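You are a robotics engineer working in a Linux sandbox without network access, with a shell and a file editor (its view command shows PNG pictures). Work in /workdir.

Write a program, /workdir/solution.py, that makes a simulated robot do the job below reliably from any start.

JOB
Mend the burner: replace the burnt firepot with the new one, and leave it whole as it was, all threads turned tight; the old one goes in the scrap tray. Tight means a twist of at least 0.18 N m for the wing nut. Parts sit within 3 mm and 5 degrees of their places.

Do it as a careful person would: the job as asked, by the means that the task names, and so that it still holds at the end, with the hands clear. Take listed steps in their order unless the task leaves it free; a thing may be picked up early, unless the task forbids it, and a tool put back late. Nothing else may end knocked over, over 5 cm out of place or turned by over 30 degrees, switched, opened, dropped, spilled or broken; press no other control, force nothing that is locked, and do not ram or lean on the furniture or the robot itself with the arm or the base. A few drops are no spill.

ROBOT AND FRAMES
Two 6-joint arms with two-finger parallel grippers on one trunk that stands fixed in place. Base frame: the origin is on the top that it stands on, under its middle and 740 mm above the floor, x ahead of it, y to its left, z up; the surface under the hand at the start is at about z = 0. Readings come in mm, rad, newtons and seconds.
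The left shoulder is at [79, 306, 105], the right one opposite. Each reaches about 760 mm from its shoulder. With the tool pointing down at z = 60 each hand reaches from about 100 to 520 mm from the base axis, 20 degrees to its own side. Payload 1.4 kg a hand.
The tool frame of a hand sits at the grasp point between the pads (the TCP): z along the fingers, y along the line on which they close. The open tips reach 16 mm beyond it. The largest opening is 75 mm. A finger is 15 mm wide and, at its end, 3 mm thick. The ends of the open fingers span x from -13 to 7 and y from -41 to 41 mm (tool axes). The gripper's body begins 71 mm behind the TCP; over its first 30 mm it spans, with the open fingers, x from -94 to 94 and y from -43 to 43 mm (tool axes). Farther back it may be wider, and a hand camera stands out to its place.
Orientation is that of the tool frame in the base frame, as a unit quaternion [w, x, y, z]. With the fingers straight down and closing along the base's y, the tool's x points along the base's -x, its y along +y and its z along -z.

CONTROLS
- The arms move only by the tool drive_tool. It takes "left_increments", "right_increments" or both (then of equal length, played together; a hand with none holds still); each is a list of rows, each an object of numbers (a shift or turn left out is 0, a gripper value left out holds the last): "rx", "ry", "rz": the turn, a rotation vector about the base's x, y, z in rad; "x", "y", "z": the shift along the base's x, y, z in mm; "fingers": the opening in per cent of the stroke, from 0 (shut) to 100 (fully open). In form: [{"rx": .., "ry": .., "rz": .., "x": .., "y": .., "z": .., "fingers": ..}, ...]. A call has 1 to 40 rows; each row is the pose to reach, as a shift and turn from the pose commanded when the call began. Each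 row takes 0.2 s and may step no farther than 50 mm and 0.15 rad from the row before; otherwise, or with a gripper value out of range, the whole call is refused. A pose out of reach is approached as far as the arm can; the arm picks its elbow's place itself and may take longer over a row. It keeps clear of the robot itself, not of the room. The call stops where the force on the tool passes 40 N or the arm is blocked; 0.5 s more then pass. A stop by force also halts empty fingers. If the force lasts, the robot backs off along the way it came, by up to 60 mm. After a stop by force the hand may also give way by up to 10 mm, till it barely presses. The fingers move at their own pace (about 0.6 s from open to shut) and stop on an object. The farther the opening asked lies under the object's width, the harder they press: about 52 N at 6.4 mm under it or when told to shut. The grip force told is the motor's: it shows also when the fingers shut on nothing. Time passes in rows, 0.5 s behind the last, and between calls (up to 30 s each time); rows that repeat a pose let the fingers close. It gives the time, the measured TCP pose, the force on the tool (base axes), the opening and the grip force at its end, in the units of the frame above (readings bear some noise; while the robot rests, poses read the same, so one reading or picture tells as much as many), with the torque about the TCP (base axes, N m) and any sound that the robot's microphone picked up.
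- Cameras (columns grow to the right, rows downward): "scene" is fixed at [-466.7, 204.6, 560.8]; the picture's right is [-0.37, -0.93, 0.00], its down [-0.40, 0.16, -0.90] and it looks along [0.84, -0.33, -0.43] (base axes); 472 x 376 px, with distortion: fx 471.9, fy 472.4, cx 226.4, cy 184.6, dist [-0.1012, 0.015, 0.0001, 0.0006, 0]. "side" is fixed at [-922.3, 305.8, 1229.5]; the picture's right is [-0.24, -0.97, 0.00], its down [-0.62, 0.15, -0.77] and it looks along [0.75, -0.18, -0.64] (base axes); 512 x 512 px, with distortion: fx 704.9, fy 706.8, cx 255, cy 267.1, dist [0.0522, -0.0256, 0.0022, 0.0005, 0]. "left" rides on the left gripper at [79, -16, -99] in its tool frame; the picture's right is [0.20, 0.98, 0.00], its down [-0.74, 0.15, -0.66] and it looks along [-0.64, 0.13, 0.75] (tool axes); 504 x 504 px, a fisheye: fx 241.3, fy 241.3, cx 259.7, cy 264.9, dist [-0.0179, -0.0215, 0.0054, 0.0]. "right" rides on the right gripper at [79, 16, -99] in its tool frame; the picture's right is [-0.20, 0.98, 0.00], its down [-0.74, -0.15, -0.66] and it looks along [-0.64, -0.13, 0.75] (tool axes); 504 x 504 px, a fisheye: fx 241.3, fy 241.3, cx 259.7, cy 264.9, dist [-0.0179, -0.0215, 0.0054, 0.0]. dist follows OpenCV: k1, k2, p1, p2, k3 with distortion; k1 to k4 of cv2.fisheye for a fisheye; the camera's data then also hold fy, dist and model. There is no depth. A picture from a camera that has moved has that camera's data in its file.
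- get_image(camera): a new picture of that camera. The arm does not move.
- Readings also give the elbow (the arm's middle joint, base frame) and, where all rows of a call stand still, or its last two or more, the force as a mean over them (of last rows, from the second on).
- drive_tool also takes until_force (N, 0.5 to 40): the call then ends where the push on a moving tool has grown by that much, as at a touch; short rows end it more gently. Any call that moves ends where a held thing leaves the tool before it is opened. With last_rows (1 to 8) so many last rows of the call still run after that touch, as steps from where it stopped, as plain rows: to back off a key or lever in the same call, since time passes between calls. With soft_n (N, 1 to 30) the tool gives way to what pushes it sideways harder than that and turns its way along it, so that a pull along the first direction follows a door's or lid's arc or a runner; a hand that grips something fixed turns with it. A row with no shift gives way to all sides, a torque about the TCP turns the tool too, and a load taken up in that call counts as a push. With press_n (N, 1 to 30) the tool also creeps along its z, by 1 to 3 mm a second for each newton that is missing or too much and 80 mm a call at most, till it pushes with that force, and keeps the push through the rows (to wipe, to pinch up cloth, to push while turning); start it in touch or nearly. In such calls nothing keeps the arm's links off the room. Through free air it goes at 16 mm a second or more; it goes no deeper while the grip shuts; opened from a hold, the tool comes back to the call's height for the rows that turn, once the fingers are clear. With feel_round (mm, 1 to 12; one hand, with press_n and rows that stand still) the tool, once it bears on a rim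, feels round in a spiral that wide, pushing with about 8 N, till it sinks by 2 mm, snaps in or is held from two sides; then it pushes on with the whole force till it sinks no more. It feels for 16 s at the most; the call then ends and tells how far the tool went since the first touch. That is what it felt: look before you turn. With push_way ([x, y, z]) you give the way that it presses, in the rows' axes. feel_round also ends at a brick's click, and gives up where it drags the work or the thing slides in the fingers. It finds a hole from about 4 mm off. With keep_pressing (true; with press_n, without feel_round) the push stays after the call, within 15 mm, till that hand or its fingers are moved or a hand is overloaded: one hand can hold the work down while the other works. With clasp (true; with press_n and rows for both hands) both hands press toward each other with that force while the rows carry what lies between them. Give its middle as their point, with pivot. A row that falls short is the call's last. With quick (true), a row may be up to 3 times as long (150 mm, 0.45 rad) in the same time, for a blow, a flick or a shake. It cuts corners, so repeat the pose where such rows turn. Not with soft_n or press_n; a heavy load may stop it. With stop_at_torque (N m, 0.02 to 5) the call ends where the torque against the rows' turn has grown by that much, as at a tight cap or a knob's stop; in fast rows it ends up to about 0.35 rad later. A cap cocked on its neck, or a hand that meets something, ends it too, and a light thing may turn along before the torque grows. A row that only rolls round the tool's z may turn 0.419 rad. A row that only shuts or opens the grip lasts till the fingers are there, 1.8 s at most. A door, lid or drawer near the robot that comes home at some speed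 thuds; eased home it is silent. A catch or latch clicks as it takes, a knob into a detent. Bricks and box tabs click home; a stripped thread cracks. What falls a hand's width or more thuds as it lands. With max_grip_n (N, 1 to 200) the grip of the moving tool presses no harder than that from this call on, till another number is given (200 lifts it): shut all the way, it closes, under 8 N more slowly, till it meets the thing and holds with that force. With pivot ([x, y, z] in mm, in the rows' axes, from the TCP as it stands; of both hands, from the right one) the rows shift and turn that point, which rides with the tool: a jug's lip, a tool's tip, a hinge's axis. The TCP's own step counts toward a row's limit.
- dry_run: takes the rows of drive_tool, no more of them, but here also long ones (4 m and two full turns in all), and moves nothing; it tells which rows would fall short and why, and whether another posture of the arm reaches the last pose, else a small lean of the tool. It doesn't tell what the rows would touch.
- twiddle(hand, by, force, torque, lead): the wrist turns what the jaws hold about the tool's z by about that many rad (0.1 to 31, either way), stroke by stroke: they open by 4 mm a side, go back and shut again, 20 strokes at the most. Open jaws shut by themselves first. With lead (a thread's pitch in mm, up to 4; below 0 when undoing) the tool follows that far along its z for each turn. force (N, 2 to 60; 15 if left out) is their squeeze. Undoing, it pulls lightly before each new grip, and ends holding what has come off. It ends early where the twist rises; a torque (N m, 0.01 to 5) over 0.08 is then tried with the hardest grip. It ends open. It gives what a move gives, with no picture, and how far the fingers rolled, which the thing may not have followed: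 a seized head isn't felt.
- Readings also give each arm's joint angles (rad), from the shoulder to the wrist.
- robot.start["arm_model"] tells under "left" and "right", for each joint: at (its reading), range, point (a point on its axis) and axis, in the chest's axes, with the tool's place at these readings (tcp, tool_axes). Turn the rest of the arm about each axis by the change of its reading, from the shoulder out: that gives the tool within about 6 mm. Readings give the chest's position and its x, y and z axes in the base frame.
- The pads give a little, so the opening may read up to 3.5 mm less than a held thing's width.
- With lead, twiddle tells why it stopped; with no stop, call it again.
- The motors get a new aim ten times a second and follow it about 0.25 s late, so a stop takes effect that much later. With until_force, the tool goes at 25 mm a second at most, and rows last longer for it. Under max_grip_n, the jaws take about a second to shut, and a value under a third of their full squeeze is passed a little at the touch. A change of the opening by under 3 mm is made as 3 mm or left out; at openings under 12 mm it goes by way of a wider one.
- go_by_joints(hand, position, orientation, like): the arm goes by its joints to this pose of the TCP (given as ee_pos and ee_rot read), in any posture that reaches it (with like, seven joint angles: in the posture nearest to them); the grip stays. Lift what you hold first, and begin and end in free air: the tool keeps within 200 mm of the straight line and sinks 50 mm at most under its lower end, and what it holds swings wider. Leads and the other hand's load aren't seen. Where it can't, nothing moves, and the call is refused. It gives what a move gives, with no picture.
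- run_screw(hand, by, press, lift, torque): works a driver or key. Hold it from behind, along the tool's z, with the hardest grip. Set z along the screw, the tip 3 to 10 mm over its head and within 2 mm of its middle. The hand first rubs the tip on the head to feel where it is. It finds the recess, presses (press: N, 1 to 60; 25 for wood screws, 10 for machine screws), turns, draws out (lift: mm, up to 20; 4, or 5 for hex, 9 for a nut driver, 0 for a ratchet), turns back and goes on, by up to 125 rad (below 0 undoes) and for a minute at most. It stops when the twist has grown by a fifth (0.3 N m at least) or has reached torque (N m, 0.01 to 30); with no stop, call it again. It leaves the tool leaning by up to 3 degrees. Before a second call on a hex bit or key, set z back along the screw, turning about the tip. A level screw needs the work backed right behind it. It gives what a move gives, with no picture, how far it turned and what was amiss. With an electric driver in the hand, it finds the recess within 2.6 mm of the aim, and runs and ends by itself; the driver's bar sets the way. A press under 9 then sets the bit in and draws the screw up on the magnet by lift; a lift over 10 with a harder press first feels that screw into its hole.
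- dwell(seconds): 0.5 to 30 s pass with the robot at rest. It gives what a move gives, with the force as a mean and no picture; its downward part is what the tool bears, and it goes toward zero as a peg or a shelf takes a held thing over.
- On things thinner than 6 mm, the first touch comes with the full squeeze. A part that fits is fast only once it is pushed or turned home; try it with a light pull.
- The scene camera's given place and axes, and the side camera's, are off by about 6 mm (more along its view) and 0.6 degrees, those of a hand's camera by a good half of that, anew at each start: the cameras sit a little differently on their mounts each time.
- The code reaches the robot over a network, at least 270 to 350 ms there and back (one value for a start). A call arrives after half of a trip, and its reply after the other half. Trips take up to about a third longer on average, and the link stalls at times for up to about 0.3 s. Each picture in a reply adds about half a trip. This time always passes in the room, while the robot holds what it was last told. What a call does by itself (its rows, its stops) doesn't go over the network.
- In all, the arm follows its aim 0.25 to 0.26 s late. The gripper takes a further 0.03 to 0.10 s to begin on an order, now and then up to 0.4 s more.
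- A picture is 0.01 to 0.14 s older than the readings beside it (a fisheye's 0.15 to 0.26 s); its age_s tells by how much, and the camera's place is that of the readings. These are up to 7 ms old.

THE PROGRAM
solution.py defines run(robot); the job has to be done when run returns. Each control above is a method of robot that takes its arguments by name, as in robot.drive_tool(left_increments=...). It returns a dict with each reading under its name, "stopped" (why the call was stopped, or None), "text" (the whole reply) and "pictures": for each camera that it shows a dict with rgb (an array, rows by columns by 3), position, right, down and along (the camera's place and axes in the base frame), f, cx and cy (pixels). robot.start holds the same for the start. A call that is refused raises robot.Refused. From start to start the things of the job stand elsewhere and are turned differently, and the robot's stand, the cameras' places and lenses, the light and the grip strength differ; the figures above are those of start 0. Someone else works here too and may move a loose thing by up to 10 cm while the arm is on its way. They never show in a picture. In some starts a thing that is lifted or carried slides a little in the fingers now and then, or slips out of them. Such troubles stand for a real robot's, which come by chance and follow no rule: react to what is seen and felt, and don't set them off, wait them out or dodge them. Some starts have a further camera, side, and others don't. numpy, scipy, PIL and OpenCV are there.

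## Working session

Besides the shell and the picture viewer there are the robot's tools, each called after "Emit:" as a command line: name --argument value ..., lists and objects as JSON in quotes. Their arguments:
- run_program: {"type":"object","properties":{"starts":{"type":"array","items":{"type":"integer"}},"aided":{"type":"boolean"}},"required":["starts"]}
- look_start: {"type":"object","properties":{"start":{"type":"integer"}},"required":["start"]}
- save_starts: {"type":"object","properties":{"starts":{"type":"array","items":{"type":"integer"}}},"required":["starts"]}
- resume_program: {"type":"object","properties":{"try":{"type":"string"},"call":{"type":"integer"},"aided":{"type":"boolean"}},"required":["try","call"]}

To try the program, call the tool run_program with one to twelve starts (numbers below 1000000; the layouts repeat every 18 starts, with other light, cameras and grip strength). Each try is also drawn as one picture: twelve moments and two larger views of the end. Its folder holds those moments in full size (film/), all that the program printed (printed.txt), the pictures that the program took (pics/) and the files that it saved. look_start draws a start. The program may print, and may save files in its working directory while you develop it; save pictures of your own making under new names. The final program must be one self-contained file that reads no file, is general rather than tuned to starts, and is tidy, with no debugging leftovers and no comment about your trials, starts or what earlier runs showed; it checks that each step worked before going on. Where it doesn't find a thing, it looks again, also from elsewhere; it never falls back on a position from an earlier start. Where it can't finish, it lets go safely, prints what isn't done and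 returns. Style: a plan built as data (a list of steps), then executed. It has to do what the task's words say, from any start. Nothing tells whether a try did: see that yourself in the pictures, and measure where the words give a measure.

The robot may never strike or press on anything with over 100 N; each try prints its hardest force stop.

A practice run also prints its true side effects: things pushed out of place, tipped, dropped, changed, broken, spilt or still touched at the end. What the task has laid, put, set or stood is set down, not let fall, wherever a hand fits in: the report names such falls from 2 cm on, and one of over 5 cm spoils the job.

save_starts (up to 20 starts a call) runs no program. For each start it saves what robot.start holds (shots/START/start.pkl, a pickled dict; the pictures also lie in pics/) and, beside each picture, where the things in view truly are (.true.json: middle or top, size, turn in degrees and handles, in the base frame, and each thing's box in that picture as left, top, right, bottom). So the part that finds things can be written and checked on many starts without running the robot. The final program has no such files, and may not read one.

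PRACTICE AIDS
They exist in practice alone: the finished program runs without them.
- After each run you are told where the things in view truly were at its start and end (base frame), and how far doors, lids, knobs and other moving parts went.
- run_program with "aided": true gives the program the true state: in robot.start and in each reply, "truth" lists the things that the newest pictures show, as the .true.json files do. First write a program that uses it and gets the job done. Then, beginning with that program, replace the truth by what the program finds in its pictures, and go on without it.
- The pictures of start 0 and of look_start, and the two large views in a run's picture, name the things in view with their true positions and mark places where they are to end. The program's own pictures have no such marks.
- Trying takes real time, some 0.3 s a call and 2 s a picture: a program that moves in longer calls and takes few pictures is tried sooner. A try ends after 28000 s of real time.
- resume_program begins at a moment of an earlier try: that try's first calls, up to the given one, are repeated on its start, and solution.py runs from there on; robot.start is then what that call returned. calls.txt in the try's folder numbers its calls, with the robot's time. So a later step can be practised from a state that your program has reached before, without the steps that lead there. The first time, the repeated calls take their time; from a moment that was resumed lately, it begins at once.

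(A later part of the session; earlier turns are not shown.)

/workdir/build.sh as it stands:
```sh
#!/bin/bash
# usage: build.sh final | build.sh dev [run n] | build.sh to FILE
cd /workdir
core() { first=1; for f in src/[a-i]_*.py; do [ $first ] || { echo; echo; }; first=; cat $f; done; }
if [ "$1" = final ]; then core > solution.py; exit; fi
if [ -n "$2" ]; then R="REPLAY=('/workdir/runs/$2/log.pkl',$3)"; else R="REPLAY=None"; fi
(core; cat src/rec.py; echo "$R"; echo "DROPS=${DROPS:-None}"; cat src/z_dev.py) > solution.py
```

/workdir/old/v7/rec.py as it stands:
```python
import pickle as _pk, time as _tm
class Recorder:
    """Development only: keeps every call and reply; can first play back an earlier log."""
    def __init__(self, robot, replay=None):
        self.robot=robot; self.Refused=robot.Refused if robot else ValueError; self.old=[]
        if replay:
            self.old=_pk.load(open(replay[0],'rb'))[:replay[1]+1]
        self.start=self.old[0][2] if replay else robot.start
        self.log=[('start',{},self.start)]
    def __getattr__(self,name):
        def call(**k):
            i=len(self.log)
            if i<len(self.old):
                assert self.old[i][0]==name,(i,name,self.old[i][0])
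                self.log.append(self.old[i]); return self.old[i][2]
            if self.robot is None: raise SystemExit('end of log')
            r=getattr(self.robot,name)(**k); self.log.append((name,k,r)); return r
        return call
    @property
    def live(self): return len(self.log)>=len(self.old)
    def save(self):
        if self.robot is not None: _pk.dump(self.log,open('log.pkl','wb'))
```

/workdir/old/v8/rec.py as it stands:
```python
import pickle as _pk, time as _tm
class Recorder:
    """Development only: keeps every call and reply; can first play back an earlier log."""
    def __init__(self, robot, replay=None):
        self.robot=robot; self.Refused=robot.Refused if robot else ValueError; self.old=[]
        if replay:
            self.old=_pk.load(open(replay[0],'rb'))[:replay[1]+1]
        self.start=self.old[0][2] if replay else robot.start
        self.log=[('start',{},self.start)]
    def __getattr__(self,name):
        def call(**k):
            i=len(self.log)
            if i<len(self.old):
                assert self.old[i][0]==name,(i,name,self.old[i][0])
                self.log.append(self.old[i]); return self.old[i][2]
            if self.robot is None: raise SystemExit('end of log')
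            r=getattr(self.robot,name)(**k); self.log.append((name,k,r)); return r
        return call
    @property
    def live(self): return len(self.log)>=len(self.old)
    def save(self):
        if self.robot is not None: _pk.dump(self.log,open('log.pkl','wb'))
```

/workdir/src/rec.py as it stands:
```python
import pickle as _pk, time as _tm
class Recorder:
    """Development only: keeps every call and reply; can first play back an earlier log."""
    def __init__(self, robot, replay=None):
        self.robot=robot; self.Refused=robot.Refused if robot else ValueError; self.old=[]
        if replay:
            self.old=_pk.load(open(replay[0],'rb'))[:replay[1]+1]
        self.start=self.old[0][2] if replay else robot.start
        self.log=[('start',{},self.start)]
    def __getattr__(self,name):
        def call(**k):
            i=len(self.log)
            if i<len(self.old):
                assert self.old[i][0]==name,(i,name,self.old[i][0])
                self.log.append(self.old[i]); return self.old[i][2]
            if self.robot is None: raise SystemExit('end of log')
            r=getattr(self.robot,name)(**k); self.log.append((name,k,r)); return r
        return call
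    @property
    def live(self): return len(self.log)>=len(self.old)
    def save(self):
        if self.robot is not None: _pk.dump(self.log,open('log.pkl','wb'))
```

Emit:
resume_program --try "030_start136" --call 446 --aided true

```text
start 136: the program ran to its end; ended at 1162 s after 81 calls; force stops 0; side effects: none; picture: runs/033_start136/film.png
truly, at the start (base frame, mm): burner base middle [272.0, 325.0, 48.0], turned -90.0 degrees; new firepot middle [408.0, 297.0, 30.0], turned -112.0 degrees; baffle bar middle [257.0, 326.0, 92.0], turned -90.0 degrees; wing nut middle [257.0, 394.0, 98.0], turned -90.0 degrees; wing nut middle [256.0, 258.0, 98.0], turned -90.0 degrees; burnt firepot middle [257.0, 326.0, 52.0], turned -90.0 degrees; scrap tray top [534.0, -29.0, 4.0], turned 13.0 degrees; leaflet middle [687.0, 374.0, 133.0], turned -100.0 degrees; scrap tray middle [534.0, -29.0, 11.0], turned 13.0 degrees
truly, at the end (base frame, mm): burner base middle [271.0, 325.0, 48.0], turned -90.0 degrees; new firepot middle [256.0, 326.0, 52.0], turned 90.0 degrees; baffle bar middle [257.0, 325.0, 92.0], turned -90.0 degrees; wing nut middle [257.0, 394.0, 98.0], turned -74.0 degrees; wing nut middle [256.0, 258.0, 98.0], turned 70.0 degrees; burnt firepot middle [538.0, -26.0, 34.0], turned -167.0 degrees; scrap tray top [534.0, -29.0, 4.0], turned 13.0 degrees
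True [264. 321.  47.] -89.0
first nut at [277. 390.] gap 13.6: -0.05(-70) -0.02(-70) 0.12(-70) 0.12(-70) 0.06(-70) 0.11(-70) 0.07(-70) 0.03(-70) 0.04(-70) 0.17(-70) 0.26(-70) 0.36(-71) 0.39(-71) 0.43(-72) 0.53(-74)
second nut at [273. 255.] gap 13.6: 0.00(74) 0.02(74) 0.18(74) 0.15(74) 0.12(74) 0.06(74) -0.01(74) 0.02(74) 0.08(74) 0.17(74) 0.29(74) 0.30(73) 0.45(73) 0.41(72) 0.51(70)
```

Emit:
resume_program --try "030_start138" --call 578 --aided true

```text
start 138: the program ran to its end; ended at 1538 s after 83 calls; force stops 0; side effects: none; picture: runs/034_start138/film.png
truly, at the start (base frame, mm): burner base middle [304.0, -141.0, 48.0], turned -79.0 degrees; new firepot middle [226.0, -433.0, 30.0], turned -127.0 degrees; baffle bar middle [289.0, -144.0, 92.0], turned -79.0 degrees; wing nut middle [276.0, -77.0, 98.0], turned -79.0 degrees; wing nut middle [303.0, -211.0, 98.0], turned -79.0 degrees; burnt firepot middle [289.0, -144.0, 52.0], turned -79.0 degrees; scrap tray top [477.0, -562.0, 4.0], turned -16.0 degrees; leaflet middle [650.0, -256.0, 133.0], turned -79.0 degrees; scrap tray middle [477.0, -562.0, 11.0], turned -16.0 degrees; white tile shard middle [680.0, 250.0, 9.0], turned 179.0 degrees
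truly, at the end (base frame, mm): burner base middle [304.0, -141.0, 48.0], turned -79.0 degrees; new firepot middle [290.0, -144.0, 52.0], turned 101.0 degrees; baffle bar middle [289.0, -143.0, 92.0], turned -78.0 degrees; wing nut middle [276.0, -77.0, 98.0], turned -50.0 degrees; wing nut middle [303.0, -211.0, 98.0], turned 102.0 degrees; burnt firepot middle [478.0, -562.0, 34.0], turned 164.0 degrees; scrap tray top [477.0, -562.0, 4.0], turned -16.0 degrees; scrap tray middle [477.0, -562.0, 11.0], turned -16.0 degrees; leaflet middle [650.0, -256.0, 133.0], turned -79.0 degrees
True [ 287. -139.   49.] -80.0
first nut at [270. -76.] gap 13.6: 0.02(-48) 0.05(-48) 0.19(-48) 0.14(-48) 0.11(-48) 0.07(-48) 0.11(-48) -0.01(-48) 0.07(-48) 0.15(-48) 0.23(-48) 0.32(-48) 0.44(-49) 0.52(-50)
second nut at [ 296. -210.] gap 13.6: 0.01(110) -0.06(110) 0.12(110) 0.12(110) 0.12(110) 0.11(110) 0.03(110) 0.05(110) -0.01(110) 0.09(110) 0.20(110) 0.39(110) 0.35(109) 0.36(108) 0.42(107) 0.41(106) 0.43(104) 0.47(103) 0.53(102)
```

Emit:
resume_program --try "030_start139" --call 568 --aided true

```text
start 139: the program ran to its end; ended at 1371 s after 87 calls; force stops 0; side effects: none; picture: runs/035_start139/film.png
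truly, at the start (base frame, mm): burner base middle [266.0, 36.0, 48.0], turned -77.0 degrees; new firepot middle [432.0, -92.0, 30.0], turned 93.0 degrees; baffle bar middle [251.0, 32.0, 92.0], turned -77.0 degrees; wing nut middle [236.0, 99.0, 98.0], turned -77.0 degrees; wing nut middle [266.0, -34.0, 98.0], turned -77.0 degrees; burnt firepot middle [251.0, 32.0, 52.0], turned -77.0 degrees; scrap tray top [561.0, -341.0, 4.0], turned 62.0 degrees; leaflet middle [504.0, 208.0, 133.0], turned -44.0 degrees; scrap tray middle [561.0, -341.0, 11.0], turned 62.0 degrees; white tile shard middle [233.0, 445.0, 9.0], turned -136.0 degrees
truly, at the end (base frame, mm): burner base middle [266.0, 36.0, 48.0], turned -78.0 degrees; new firepot middle [250.0, 33.0, 52.0], turned 103.0 degrees; baffle bar middle [250.0, 33.0, 92.0], turned -77.0 degrees; wing nut middle [236.0, 99.0, 98.0], turned 31.0 degrees; wing nut middle [266.0, -34.0, 98.0], turned -126.0 degrees; burnt firepot middle [565.0, -340.0, 34.0], turned -117.0 degrees; scrap tray top [561.0, -341.0, 4.0], turned 62.0 degrees; white tile shard middle [233.0, 445.0, 9.0], turned -136.0 degrees; leaflet middle [504.0, 208.0, 133.0], turned -44.0 degrees; scrap tray middle [561.0, -341.0, 11.0], turned 62.0 degrees
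True [246.  43.  48.] -78.0
first nut at [235. 101.] gap 13.8: 0.02(37) -0.15(37) 0.14(37) 0.16(37) 0.08(37) 0.12(37) 0.12(37) 0.07(37) 0.06(37) 0.01(37) 0.13(37) 0.20(37) 0.31(37) 0.43(36) 0.49(35) 0.47(34) 0.50(33) 0.54(31)
second nut at [264. -32.] gap 13.7: -0.01(-124) 0.05(-124) 0.12(-124) 0.13(-124) 0.16(-124) 0.14(-124) 0.07(-124) 0.05(-124) 0.05(-124) 0.04(-124) 0.02(-124) 0.06(-124) 0.14(-124) 0.22(-124) 0.31(-124) 0.44(-124) 0.58(-125)
```

Emit:
resume_program --try "030_start146" --call 541 --aided true

```text
start 146: the program ran to its end; ended at 1297 s after 81 calls; force stops 0; side effects: none; picture: runs/036_start146/film.png
truly, at the start (base frame, mm): burner base middle [303.0, -61.0, 48.0], turned -68.0 degrees; new firepot middle [408.0, -207.0, 30.0], turned 22.0 degrees; baffle bar middle [289.0, -67.0, 92.0], turned -68.0 degrees; wing nut middle [263.0, -4.0, 98.0], turned -68.0 degrees; wing nut middle [314.0, -130.0, 98.0], turned -68.0 degrees; burnt firepot middle [289.0, -67.0, 52.0], turned -68.0 degrees; scrap tray top [743.0, -276.0, 4.0], turned 82.0 degrees; white tile shard middle [304.0, 374.0, 9.0], turned -136.0 degrees; leaflet middle [549.0, 60.0, 133.0], turned -31.0 degrees; scrap tray middle [743.0, -276.0, 11.0], turned 82.0 degrees
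truly, at the end (base frame, mm): burner base middle [302.0, -62.0, 48.0], turned -68.0 degrees; new firepot middle [288.0, -68.0, 52.0], turned -68.0 degrees; baffle bar middle [289.0, -67.0, 92.0], turned -68.0 degrees; wing nut middle [263.0, -5.0, 98.0], turned -42.0 degrees; wing nut middle [314.0, -131.0, 98.0], turned -14.0 degrees; burnt firepot middle [739.0, -275.0, 34.0], turned 7.0 degrees; scrap tray top [739.0, -275.0, 4.0], turned 82.0 degrees; white tile shard middle [304.0, 374.0, 9.0], turned -136.0 degrees
True [290. -66.  48.] -68.0
first nut at [262.  -1.] gap 13.6: 0.02(-38) -0.11(-38) 0.15(-38) 0.15(-38) 0.14(-38) 0.09(-38) 0.06(-38) 0.03(-38) 0.02(-38) 0.04(-38) 0.16(-38) 0.40(-38) 0.45(-39) 0.49(-40) 0.51(-42)
second nut at [ 314. -127.] gap 13.9: -0.02(-9) 0.08(-9) 0.11(-9) 0.09(-9) 0.08(-9) 0.08(-9) 0.06(-9) 0.04(-9) 0.04(-9) 0.06(-9) 0.28(-9) 0.30(-9) 0.44(-10) 0.48(-11) 0.49(-12) 0.51(-14)
```

```bash
cd /workdir && ./build.sh final && cmp solution.py /tmp/final_030.py && echo same; wc -l solution.py; grep -n "open(\|pickle\|glob\|truth" solution.py | head; tail -45 solution.py
```

```text
same
2379 solution.py
Step = namedtuple("Step", "action thing seat words")

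PLAN = [
    Step(Job.wake, None, None, "lift the hands"),
    Step(Job.survey, None, None, "find the things"),
    Step(Job.take_off, "first nut", "first stud", "unscrew the first wing nut and lay it aside"),
    Step(Job.take_off, "second nut", "second stud", "unscrew the second wing nut and lay it aside"),
    Step(Job.lay_aside, "bar", "pillars", "lay the baffle bar aside"),
    Step(Job.discard, "old pot", "tray", "put the burnt firepot in the scrap tray"),
    Step(Job.fit_in, "new pot", "pocket", "set the new firepot in the burner"),
    Step(Job.fit_in, "bar", "pillars", "put the baffle bar back"),
    Step(Job.screw_on, "first nut", "first stud", "screw the first wing nut on, tight"),
    Step(Job.screw_on, "second nut", "second stud", "screw the second wing nut on, tight"),
    Step(Job.rest, None, None, "take the hands clear"),
]
WAY_OUT = [Job.empty_hands, Job.recover, Job.empty_hands, Job.recover, Job.rest]
TRIES = 10


def attempt(robot, action, *arguments):
    """Do something; tells whether it went well, and prints why if it didn't."""
    try:
        action(*arguments)
        return True
    except (Trouble, robot.Refused, ValueError, cv2.error) as trouble:
        print("Trouble:", str(trouble)[:110])
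        return False


def run(robot):
    job = Job(robot)
    for number, step in enumerate(PLAN):
        arguments = (job.things[step.thing], job.seats[step.seat]) if step.thing else ()
        for hand in job.hands:
            hand.missed.clear()
        for _ in range(TRIES):
            if attempt(robot, step.action, job, *arguments):
                break
            attempt(robot, job.recover)
        else:
            for action in WAY_OUT:
                attempt(robot, action, job)
            print("Not done:", "; ".join(left.words for left in PLAN[number:]))
            return
    print("The burner is mended.")
```

View /workdir/runs/030_start138/film.png

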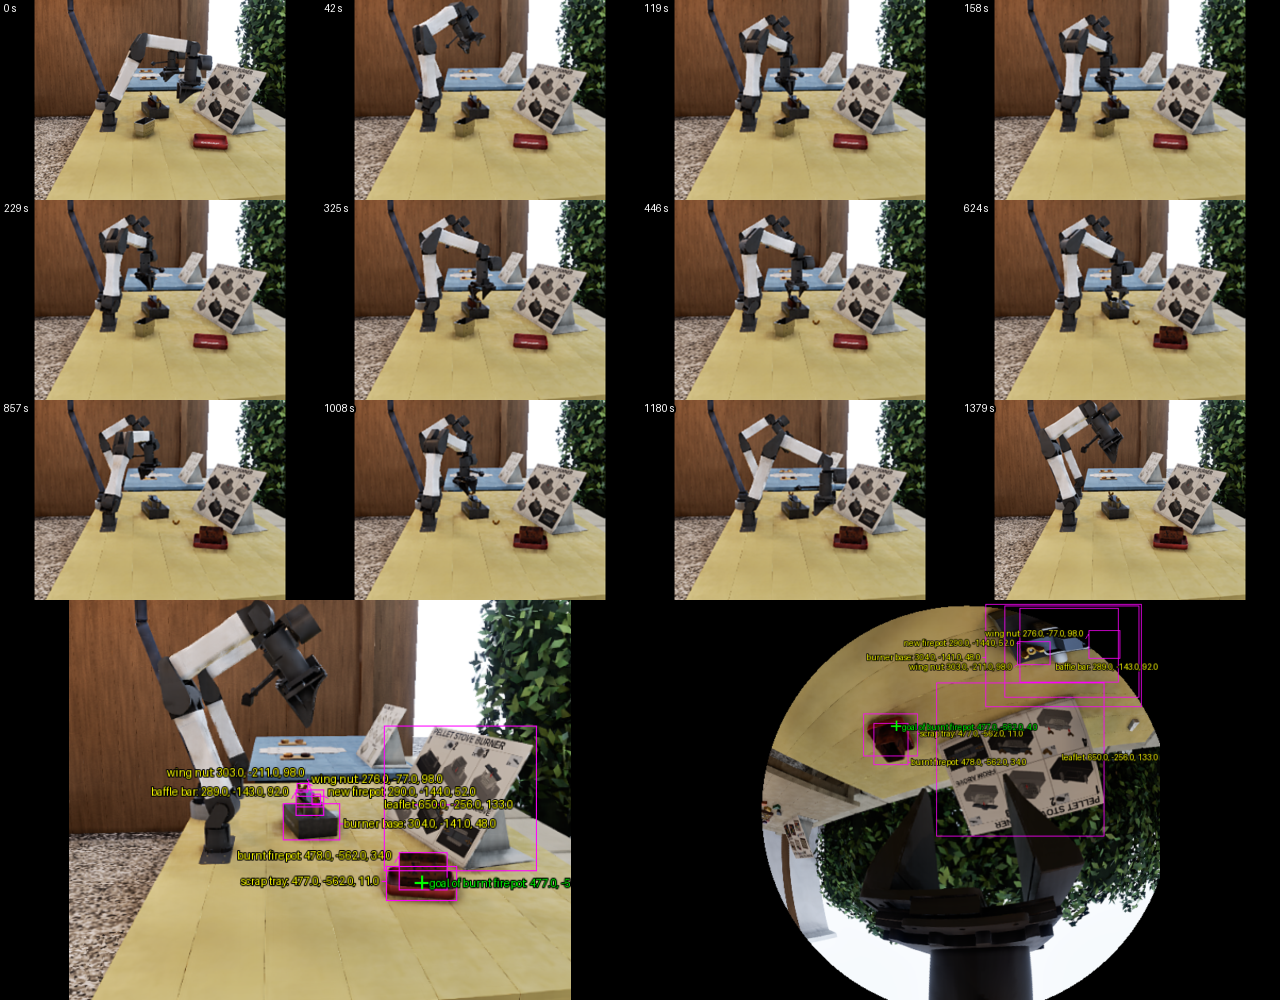

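View /workdir/runs/030_start149/film.png

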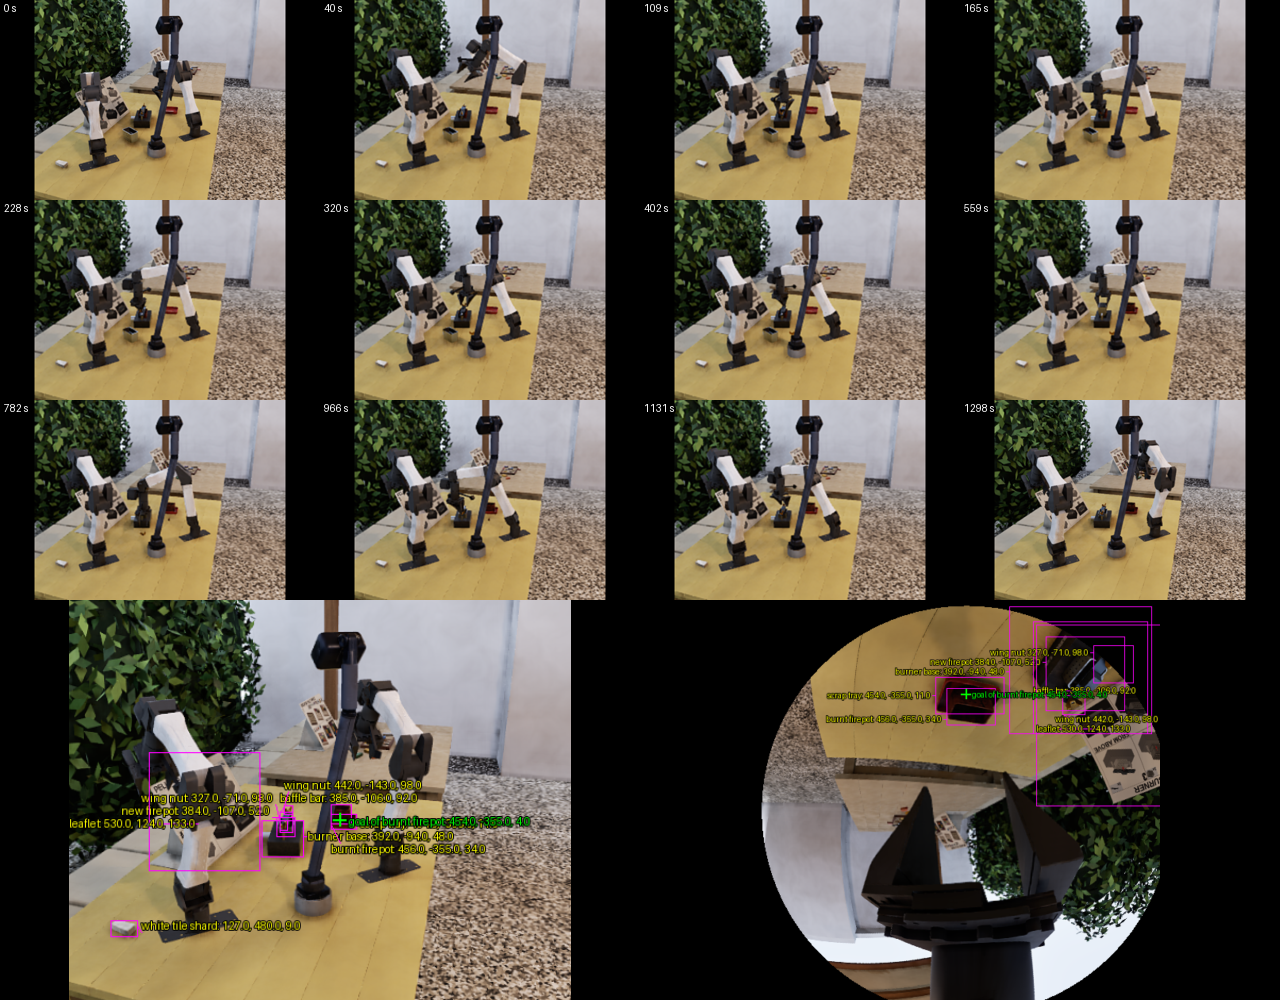

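Emit:
run_program --starts '[147,148,150,151,152,153,154,155,156,157,158,159]' --aided false

```text
start 147: the program ran to its end; ended at 1010 s after 453 calls; force stops 0; side effects: none; picture: runs/037_start147/film.png
truly, at the start (base frame, mm): burner base middle [313.0, -40.0, 48.0], turned -64.0 degrees; new firepot middle [312.0, -230.0, 30.0], turned 135.0 degrees; baffle bar middle [300.0, -46.0, 92.0], turned -64.0 degrees; wing nut middle [270.0, 15.0, 98.0], turned -64.0 degrees; wing nut middle [330.0, -107.0, 98.0], turned -64.0 degrees; burnt firepot middle [300.0, -46.0, 52.0], turned -64.0 degrees; scrap tray top [467.0, -332.0, 4.0], turned 51.0 degrees; scrap tray middle [467.0, -332.0, 11.0], turned 51.0 degrees; white tile shard middle [127.0, 480.0, 9.0], turned -136.0 degrees; leaflet middle [447.0, 142.0, 133.0], turned -49.0 degrees
truly, at the end (base frame, mm): burner base middle [313.0, -40.0, 48.0], turned -64.0 degrees; new firepot middle [300.0, -46.0, 52.0], turned 116.0 degrees; baffle bar middle [300.0, -47.0, 92.0], turned -64.0 degrees; wing nut middle [270.0, 15.0, 98.0], turned 146.0 degrees; wing nut middle [330.0, -107.0, 98.0], turned 124.0 degrees; burnt firepot middle [468.0, -331.0, 34.0], turned 51.0 degrees; scrap tray top [467.0, -332.0, 4.0], turned 51.0 degrees; leaflet middle [439.0, 137.0, 133.0], turned -46.0 degrees; white tile shard middle [127.0, 480.0, 9.0], turned -136.0 degrees; scrap tray middle [467.0, -332.0, 11.0], turned 51.0 degrees
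The first nut holds a twist of 0.38 N m.
The second nut holds a twist of 0.33 N m.
The burner is mended.

start 148: the program ran to its end; ended at 1088 s after 518 calls; force stops 0; side effects: none; picture: runs/037_start148/film.png
truly, at the start (base frame, mm): burner base middle [175.0, 56.0, 48.0], turned -35.0 degrees; new firepot middle [366.0, 58.0, 30.0], turned -60.0 degrees; baffle bar middle [167.0, 43.0, 92.0], turned -35.0 degrees; wing nut middle [111.0, 82.0, 98.0], turned -35.0 degrees; wing nut middle [223.0, 5.0, 98.0], turned -35.0 degrees; burnt firepot middle [167.0, 43.0, 52.0], turned -35.0 degrees; scrap tray top [692.0, 88.0, 4.0], turned 101.0 degrees; leaflet middle [399.0, 327.0, 133.0], turned -13.0 degrees; scrap tray middle [692.0, 88.0, 11.0], turned 101.0 degrees
truly, at the end (base frame, mm): burner base middle [175.0, 56.0, 48.0], turned -35.0 degrees; new firepot middle [166.0, 43.0, 52.0], turned -35.0 degrees; baffle bar middle [167.0, 44.0, 92.0], turned -35.0 degrees; wing nut middle [111.0, 82.0, 98.0], turned -176.0 degrees; wing nut middle [223.0, 5.0, 98.0], turned -155.0 degrees; burnt firepot middle [692.0, 87.0, 34.0], turned -20.0 degrees; scrap tray top [692.0, 88.0, 4.0], turned 101.0 degrees; leaflet middle [399.0, 327.0, 133.0], turned -13.0 degrees
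The first nut holds a twist of 0.33 N m.
The second nut holds a twist of 0.37 N m.
The burner is mended.

start 150: the program ran to its end; ended at 1014 s after 467 calls; force stops 0; side effects: none; picture: runs/037_start150/film.png
truly, at the start (base frame, mm): burner base middle [312.0, -173.0, 48.0], turned 8.0 degrees; new firepot middle [515.0, -257.0, 30.0], turned 143.0 degrees; baffle bar middle [314.0, -188.0, 92.0], turned 8.0 degrees; wing nut middle [247.0, -197.0, 98.0], turned 8.0 degrees; wing nut middle [382.0, -178.0, 98.0], turned 8.0 degrees; burnt firepot middle [314.0, -188.0, 52.0], turned 8.0 degrees; scrap tray top [612.0, -77.0, 4.0], turned 131.0 degrees; leaflet middle [482.0, 194.0, 133.0], turned 15.0 degrees; scrap tray middle [612.0, -77.0, 11.0], turned 131.0 degrees
truly, at the end (base frame, mm): burner base middle [312.0, -173.0, 48.0], turned 8.0 degrees; new firepot middle [315.0, -187.0, 52.0], turned -172.0 degrees; baffle bar middle [315.0, -187.0, 92.0], turned 8.0 degrees; wing nut middle [247.0, -197.0, 98.0], turned 103.0 degrees; wing nut middle [382.0, -178.0, 98.0], turned 105.0 degrees; burnt firepot middle [614.0, -77.0, 34.0], turned 11.0 degrees; scrap tray top [613.0, -77.0, 4.0], turned 131.0 degrees; leaflet middle [482.0, 194.0, 133.0], turned 15.0 degrees
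Trouble: the new pot isn't where it was
The first nut holds a twist of 0.37 N m.
The second nut holds a twist of 0.32 N m.
The burner is mended.

start 151: the program ran to its end; ended at 1158 s after 559 calls; force stops 0; side effects: none; picture: runs/037_start151/film.png
truly, at the start (base frame, mm): burner base middle [251.0, 82.0, 48.0], turned -92.0 degrees; new firepot middle [369.0, -102.0, 30.0], turned -4.0 degrees; baffle bar middle [236.0, 82.0, 92.0], turned -92.0 degrees; wing nut middle [238.0, 150.0, 98.0], turned -92.0 degrees; wing nut middle [234.0, 14.0, 98.0], turned -92.0 degrees; burnt firepot middle [236.0, 82.0, 52.0], turned -92.0 degrees; scrap tray top [510.0, -273.0, 4.0], turned 12.0 degrees; scrap tray middle [510.0, -273.0, 11.0], turned 12.0 degrees; white tile shard middle [163.0, 516.0, 9.0], turned -136.0 degrees; leaflet middle [548.0, 154.0, 133.0], turned -38.0 degrees
truly, at the end (base frame, mm): burner base middle [250.0, 82.0, 48.0], turned -92.0 degrees; new firepot middle [236.0, 82.0, 52.0], turned 88.0 degrees; baffle bar middle [235.0, 82.0, 92.0], turned -92.0 degrees; wing nut middle [238.0, 151.0, 98.0], turned 48.0 degrees; wing nut middle [233.0, 15.0, 98.0], turned 136.0 degrees; burnt firepot middle [509.0, -275.0, 34.0], turned -168.0 degrees; scrap tray top [510.0, -273.0, 4.0], turned 12.0 degrees; white tile shard middle [163.0, 516.0, 9.0], turned -136.0 degrees; scrap tray middle [510.0, -273.0, 11.0], turned 12.0 degrees; leaflet middle [548.0, 154.0, 133.0], turned -38.0 degrees
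The first nut holds a twist of 0.40 N m.
The second nut holds a twist of 0.33 N m.
The burner is mended.

start 152: the program ran to its end; ended at 1037 s after 455 calls; force stops 0; side effects: none; picture: runs/037_start152/film.png
truly, at the start (base frame, mm): burner base middle [252.0, -53.0, 48.0], turned -46.0 degrees; new firepot middle [444.0, 173.0, 30.0], turned -95.0 degrees; baffle bar middle [242.0, -63.0, 92.0], turned -46.0 degrees; wing nut middle [194.0, -15.0, 98.0], turned -46.0 degrees; wing nut middle [289.0, -112.0, 98.0], turned -46.0 degrees; burnt firepot middle [242.0, -63.0, 52.0], turned -46.0 degrees; scrap tray top [471.0, -18.0, 4.0], turned -67.0 degrees; leaflet middle [378.0, 377.0, 133.0], turned -3.0 degrees; scrap tray middle [471.0, -18.0, 11.0], turned -67.0 degrees
truly, at the end (base frame, mm): burner base middle [253.0, -53.0, 48.0], turned -46.0 degrees; new firepot middle [241.0, -62.0, 52.0], turned -46.0 degrees; baffle bar middle [242.0, -63.0, 92.0], turned -46.0 degrees; wing nut middle [195.0, -14.0, 98.0], turned -27.0 degrees; wing nut middle [289.0, -112.0, 98.0], turned 127.0 degrees; burnt firepot middle [471.0, -17.0, 34.0], turned -82.0 degrees; scrap tray top [471.0, -18.0, 4.0], turned -67.0 degrees; leaflet middle [378.0, 377.0, 133.0], turned -3.0 degrees
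The first nut holds a twist of 0.33 N m.
The second nut holds a twist of 0.26 N m.
The burner is mended.

start 153: the program ran to its end; ended at 1021 s after 468 calls; force stops 0; side effects: none; picture: runs/037_start153/film.png
truly, at the start (base frame, mm): burner base middle [268.0, -122.0, 48.0], turned -96.0 degrees; new firepot middle [499.0, -327.0, 30.0], turned 51.0 degrees; baffle bar middle [253.0, -120.0, 92.0], turned -96.0 degrees; wing nut middle [260.0, -52.0, 98.0], turned -96.0 degrees; wing nut middle [246.0, -188.0, 98.0], turned -96.0 degrees; burnt firepot middle [253.0, -120.0, 52.0], turned -96.0 degrees; scrap tray top [300.0, -335.0, 4.0], turned -76.0 degrees; scrap tray middle [300.0, -335.0, 11.0], turned -76.0 degrees; white tile shard middle [680.0, 250.0, 9.0], turned 179.0 degrees; leaflet middle [709.0, -159.0, 133.0], turned -96.0 degrees
truly, at the end (base frame, mm): burner base middle [268.0, -122.0, 48.0], turned -96.0 degrees; new firepot middle [254.0, -120.0, 52.0], turned 84.0 degrees; baffle bar middle [253.0, -119.0, 92.0], turned -96.0 degrees; wing nut middle [260.0, -52.0, 98.0], turned -43.0 degrees; wing nut middle [246.0, -188.0, 98.0], turned -73.0 degrees; burnt firepot middle [301.0, -336.0, 34.0], turned 104.0 degrees; scrap tray top [300.0, -335.0, 4.0], turned -76.0 degrees; scrap tray middle [300.0, -335.0, 11.0], turned -76.0 degrees
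The first nut holds a twist of 0.39 N m.
The second nut holds a twist of 0.34 N m.
The burner is mended.

start 154: the program ran to its end; ended at 1006 s after 452 calls; force stops 0; side effects: none; picture: runs/037_start154/film.png
truly, at the start (base frame, mm): burner base middle [272.0, 325.0, 48.0], turned -90.0 degrees; new firepot middle [408.0, 297.0, 30.0], turned -112.0 degrees; baffle bar middle [257.0, 326.0, 92.0], turned -90.0 degrees; wing nut middle [257.0, 394.0, 98.0], turned -90.0 degrees; wing nut middle [256.0, 258.0, 98.0], turned -90.0 degrees; burnt firepot middle [257.0, 326.0, 52.0], turned -90.0 degrees; scrap tray top [534.0, -29.0, 4.0], turned 13.0 degrees; leaflet middle [687.0, 374.0, 133.0], turned -100.0 degrees; scrap tray middle [534.0, -29.0, 11.0], turned 13.0 degrees
truly, at the end (base frame, mm): burner base middle [272.0, 326.0, 48.0], turned -90.0 degrees; new firepot middle [256.0, 326.0, 52.0], turned 90.0 degrees; baffle bar middle [257.0, 325.0, 92.0], turned -90.0 degrees; wing nut middle [257.0, 394.0, 98.0], turned -71.0 degrees; wing nut middle [256.0, 258.0, 98.0], turned 58.0 degrees; burnt firepot middle [539.0, -27.0, 34.0], turned -167.0 degrees; scrap tray top [534.0, -29.0, 4.0], turned 13.0 degrees
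The first nut holds a twist of 0.33 N m.
The second nut holds a twist of 0.42 N m.
The burner is mended.

start 155: the program ran to its end; ended at 1094 s after 480 calls; force stops 0; side effects: none; picture: runs/037_start155/film.png
truly, at the start (base frame, mm): burner base middle [220.0, 113.0, 48.0], turned -48.0 degrees; new firepot middle [456.0, -126.0, 30.0], turned -167.0 degrees; baffle bar middle [209.0, 102.0, 92.0], turned -48.0 degrees; wing nut middle [163.0, 153.0, 98.0], turned -48.0 degrees; wing nut middle [254.0, 52.0, 98.0], turned -48.0 degrees; burnt firepot middle [209.0, 102.0, 52.0], turned -48.0 degrees; scrap tray top [610.0, 112.0, 4.0], turned -20.0 degrees; leaflet middle [419.0, 356.0, 133.0], turned -1.0 degrees; scrap tray middle [610.0, 112.0, 11.0], turned -20.0 degrees
truly, at the end (base frame, mm): burner base middle [220.0, 113.0, 48.0], turned -48.0 degrees; new firepot middle [209.0, 104.0, 52.0], turned -48.0 degrees; baffle bar middle [208.0, 104.0, 92.0], turned -48.0 degrees; wing nut middle [163.0, 153.0, 98.0], turned -138.0 degrees; wing nut middle [254.0, 52.0, 98.0], turned 34.0 degrees; burnt firepot middle [615.0, 110.0, 34.0], turned -21.0 degrees; scrap tray top [610.0, 112.0, 4.0], turned -20.0 degrees; leaflet middle [419.0, 356.0, 133.0], turned -1.0 degrees
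Trouble: the bar isn't where it was
The first nut holds a twist of 0.38 N m.
The second nut holds a twist of 0.34 N m.
The burner is mended.

start 156: the program ran to its end; ended at 1012 s after 449 calls; force stops 0; side effects: none; picture: runs/037_start156/film.png
truly, at the start (base frame, mm): burner base middle [304.0, -141.0, 48.0], turned -79.0 degrees; new firepot middle [226.0, -433.0, 30.0], turned -127.0 degrees; baffle bar middle [289.0, -144.0, 92.0], turned -79.0 degrees; wing nut middle [276.0, -77.0, 98.0], turned -79.0 degrees; wing nut middle [303.0, -211.0, 98.0], turned -79.0 degrees; burnt firepot middle [289.0, -144.0, 52.0], turned -79.0 degrees; scrap tray top [477.0, -562.0, 4.0], turned -16.0 degrees; leaflet middle [650.0, -256.0, 133.0], turned -79.0 degrees; scrap tray middle [477.0, -562.0, 11.0], turned -16.0 degrees; white tile shard middle [680.0, 250.0, 9.0], turned 179.0 degrees
truly, at the end (base frame, mm): burner base middle [304.0, -141.0, 48.0], turned -79.0 degrees; new firepot middle [290.0, -144.0, 52.0], turned 102.0 degrees; baffle bar middle [290.0, -144.0, 92.0], turned -79.0 degrees; wing nut middle [276.0, -77.0, 98.0], turned -48.0 degrees; wing nut middle [303.0, -211.0, 98.0], turned 106.0 degrees; burnt firepot middle [479.0, -564.0, 34.0], turned 164.0 degrees; scrap tray top [477.0, -562.0, 4.0], turned -16.0 degrees; scrap tray middle [477.0, -562.0, 11.0], turned -16.0 degrees; leaflet middle [650.0, -256.0, 133.0], turned -79.0 degrees
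The first nut holds a twist of 0.39 N m.
The second nut holds a twist of 0.35 N m.
The burner is mended.

start 157: the program ran to its end; ended at 1062 s after 480 calls; force stops 0; side effects: none; picture: runs/037_start157/film.png
truly, at the start (base frame, mm): burner base middle [266.0, 36.0, 48.0], turned -77.0 degrees; new firepot middle [432.0, -92.0, 30.0], turned 93.0 degrees; baffle bar middle [251.0, 32.0, 92.0], turned -77.0 degrees; wing nut middle [236.0, 99.0, 98.0], turned -77.0 degrees; wing nut middle [266.0, -34.0, 98.0], turned -77.0 degrees; burnt firepot middle [251.0, 32.0, 52.0], turned -77.0 degrees; scrap tray top [561.0, -341.0, 4.0], turned 62.0 degrees; leaflet middle [504.0, 208.0, 133.0], turned -44.0 degrees; scrap tray middle [561.0, -341.0, 11.0], turned 62.0 degrees; white tile shard middle [233.0, 445.0, 9.0], turned -136.0 degrees
truly, at the end (base frame, mm): burner base middle [266.0, 36.0, 48.0], turned -77.0 degrees; new firepot middle [252.0, 33.0, 52.0], turned 102.0 degrees; baffle bar middle [251.0, 32.0, 92.0], turned -78.0 degrees; wing nut middle [236.0, 99.0, 98.0], turned 40.0 degrees; wing nut middle [266.0, -34.0, 98.0], turned -62.0 degrees; burnt firepot middle [560.0, -342.0, 34.0], turned -118.0 degrees; scrap tray top [561.0, -341.0, 4.0], turned 62.0 degrees; white tile shard middle [233.0, 445.0, 9.0], turned -136.0 degrees; leaflet middle [504.0, 208.0, 133.0], turned -44.0 degrees; scrap tray middle [561.0, -341.0, 11.0], turned 62.0 degrees
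The first nut holds a twist of 0.29 N m.
The second nut holds a twist of 0.38 N m.
The burner is mended.

start 158: the program ran to its end; ended at 1124 s after 525 calls; force stops 0; side effects: none; picture: runs/037_start158/film.png
truly, at the start (base frame, mm): burner base middle [210.0, -24.0, 48.0], turned -45.0 degrees; new firepot middle [273.0, -203.0, 30.0], turned 78.0 degrees; baffle bar middle [199.0, -34.0, 92.0], turned -45.0 degrees; wing nut middle [152.0, 14.0, 98.0], turned -45.0 degrees; wing nut middle [247.0, -83.0, 98.0], turned -45.0 degrees; burnt firepot middle [199.0, -34.0, 52.0], turned -45.0 degrees; scrap tray top [432.0, -88.0, 4.0], turned -7.0 degrees; leaflet middle [543.0, 197.0, 133.0], turned -49.0 degrees; scrap tray middle [432.0, -88.0, 11.0], turned -7.0 degrees; white tile shard middle [163.0, 516.0, 9.0], turned -136.0 degrees
truly, at the end (base frame, mm): burner base middle [210.0, -24.0, 48.0], turned -46.0 degrees; new firepot middle [199.0, -34.0, 52.0], turned -46.0 degrees; baffle bar middle [199.0, -34.0, 92.0], turned -46.0 degrees; wing nut middle [152.0, 14.0, 98.0], turned 12.0 degrees; wing nut middle [247.0, -83.0, 98.0], turned 135.0 degrees; burnt firepot middle [431.0, -88.0, 34.0], turned -7.0 degrees; scrap tray top [432.0, -88.0, 4.0], turned -7.0 degrees; white tile shard middle [163.0, 516.0, 9.0], turned -136.0 degrees; leaflet middle [543.0, 197.0, 133.0], turned -49.0 degrees; scrap tray middle [432.0, -88.0, 11.0], turned -7.0 degrees
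The first nut holds a twist of 0.39 N m.
The second nut holds a twist of 0.31 N m.
The burner is mended.

start 159: the program ran to its end; ended at 1203 s after 607 calls; force stops 0; side effects: none; picture: runs/037_start159/film.png
truly, at the start (base frame, mm): burner base middle [235.0, 47.0, 48.0], turned -93.0 degrees; new firepot middle [236.0, -277.0, 30.0], turned 133.0 degrees; baffle bar middle [220.0, 48.0, 92.0], turned -93.0 degrees; wing nut middle [223.0, 116.0, 98.0], turned -93.0 degrees; wing nut middle [217.0, -20.0, 98.0], turned -93.0 degrees; burnt firepot middle [220.0, 48.0, 52.0], turned -93.0 degrees; scrap tray top [424.0, -283.0, 4.0], turned 171.0 degrees; scrap tray middle [424.0, -283.0, 11.0], turned 171.0 degrees; leaflet middle [528.0, 121.0, 133.0], turned -43.0 degrees; white tile shard middle [163.0, 516.0, 9.0], turned -136.0 degrees
truly, at the end (base frame, mm): burner base middle [235.0, 47.0, 48.0], turned -93.0 degrees; new firepot middle [220.0, 48.0, 52.0], turned 87.0 degrees; baffle bar middle [220.0, 49.0, 92.0], turned -93.0 degrees; wing nut middle [223.0, 116.0, 98.0], turned -141.0 degrees; wing nut middle [217.0, -20.0, 98.0], turned -35.0 degrees; burnt firepot middle [425.0, -284.0, 34.0], turned 171.0 degrees; scrap tray top [424.0, -283.0, 4.0], turned 171.0 degrees; scrap tray middle [424.0, -283.0, 11.0], turned 171.0 degrees; white tile shard middle [163.0, 516.0, 9.0], turned -136.0 degrees; leaflet middle [528.0, 121.0, 133.0], turned -43.0 degrees
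Trouble: the new pot isn't where it was
Trouble: the new pot isn't where it was
The first nut holds a twist of 0.36 N m.
The second nut holds a twist of 0.32 N m.
The burner is mended.
```

```bash
cd /workdir; cmp solution.py /tmp/final_030.py && echo same; ls runs/037_start147 runs/037_start147/film; ls runs/037_start147/pics | wc -l; tail -2 runs/037_start157/calls.txt | cut -c1-200; cat build.sh; cat feel_starts.txt; grep -n -i "leaflet" solution.py | cut -c1-170; grep -n -i "symmetr\|half a turn\|either way round" solution.py | cut -c1-170
```

```text
same
runs/037_start147:
calls.txt
film
film.png
pics
printed.txt
solution.py

runs/037_start147/film:
00_0s.png
01_39s.png
02_76s.png
03_123s.png
04_184s.png
05_236s.png
06_334s.png
07_414s.png
08_576s.png
09_792s.png
10_881s.png
11_1010s.png
194
479 1058.3 s drive_tool
480 1062.1 s drive_tool
#!/bin/bash
# usage: build.sh final | build.sh dev [run n] | build.sh to FILE
cd /workdir
core() { first=1; for f in src/[a-i]_*.py; do [ $first ] || { echo; echo; }; first=; cat $f; done; }
if [ "$1" = final ]; then core > solution.py; exit; fi
if [ -n "$2" ]; then R="REPLAY=('/workdir/runs/$2/log.pkl',$3)"; else R="REPLAY=None"; fi
(core; cat src/rec.py; echo "$R"; echo "DROPS=${DROPS:-None}"; cat src/z_dev.py) > solution.py
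135 136 138 139 146
490:LEAFLET_FOOT, LEAFLET_CARD = (420.0, 193.0), np.array([[-96.5, 0.0], [46.0, 264.0]])
563:def leaflet_shape():
565:    shape = Shape().solid([[x, y + back, z] for x in (-210, 210) for y, z in LEAFLET_CARD for back in (0, 3)], drawn=False)
1294:def leaflet_pose(views, bare):
1295:    """Where a leaflet best explains what is hidden of the table, and how well."""
1298:    card = np.linspace(*LEAFLET_CARD, 11)[1::2]
1305:    length, width = LEAFLET_FOOT
1679:            Thing("leaflet", leaflet_shape(), belief, margin=18),
1721:        """Find burner, tray, new pot and leaflet, and chart the free table."""
1735:        pose, score = leaflet_pose(views, bare)
1737:            self.things["leaflet"].set(None, pose)
1430:        """The fit, or its like turned by half a turn, whichever is nearer to the thing's believed pose."""
2215:        """Set a nut on its stud and give it half a turn, till it holds against a pull; gives the strokes."""
```

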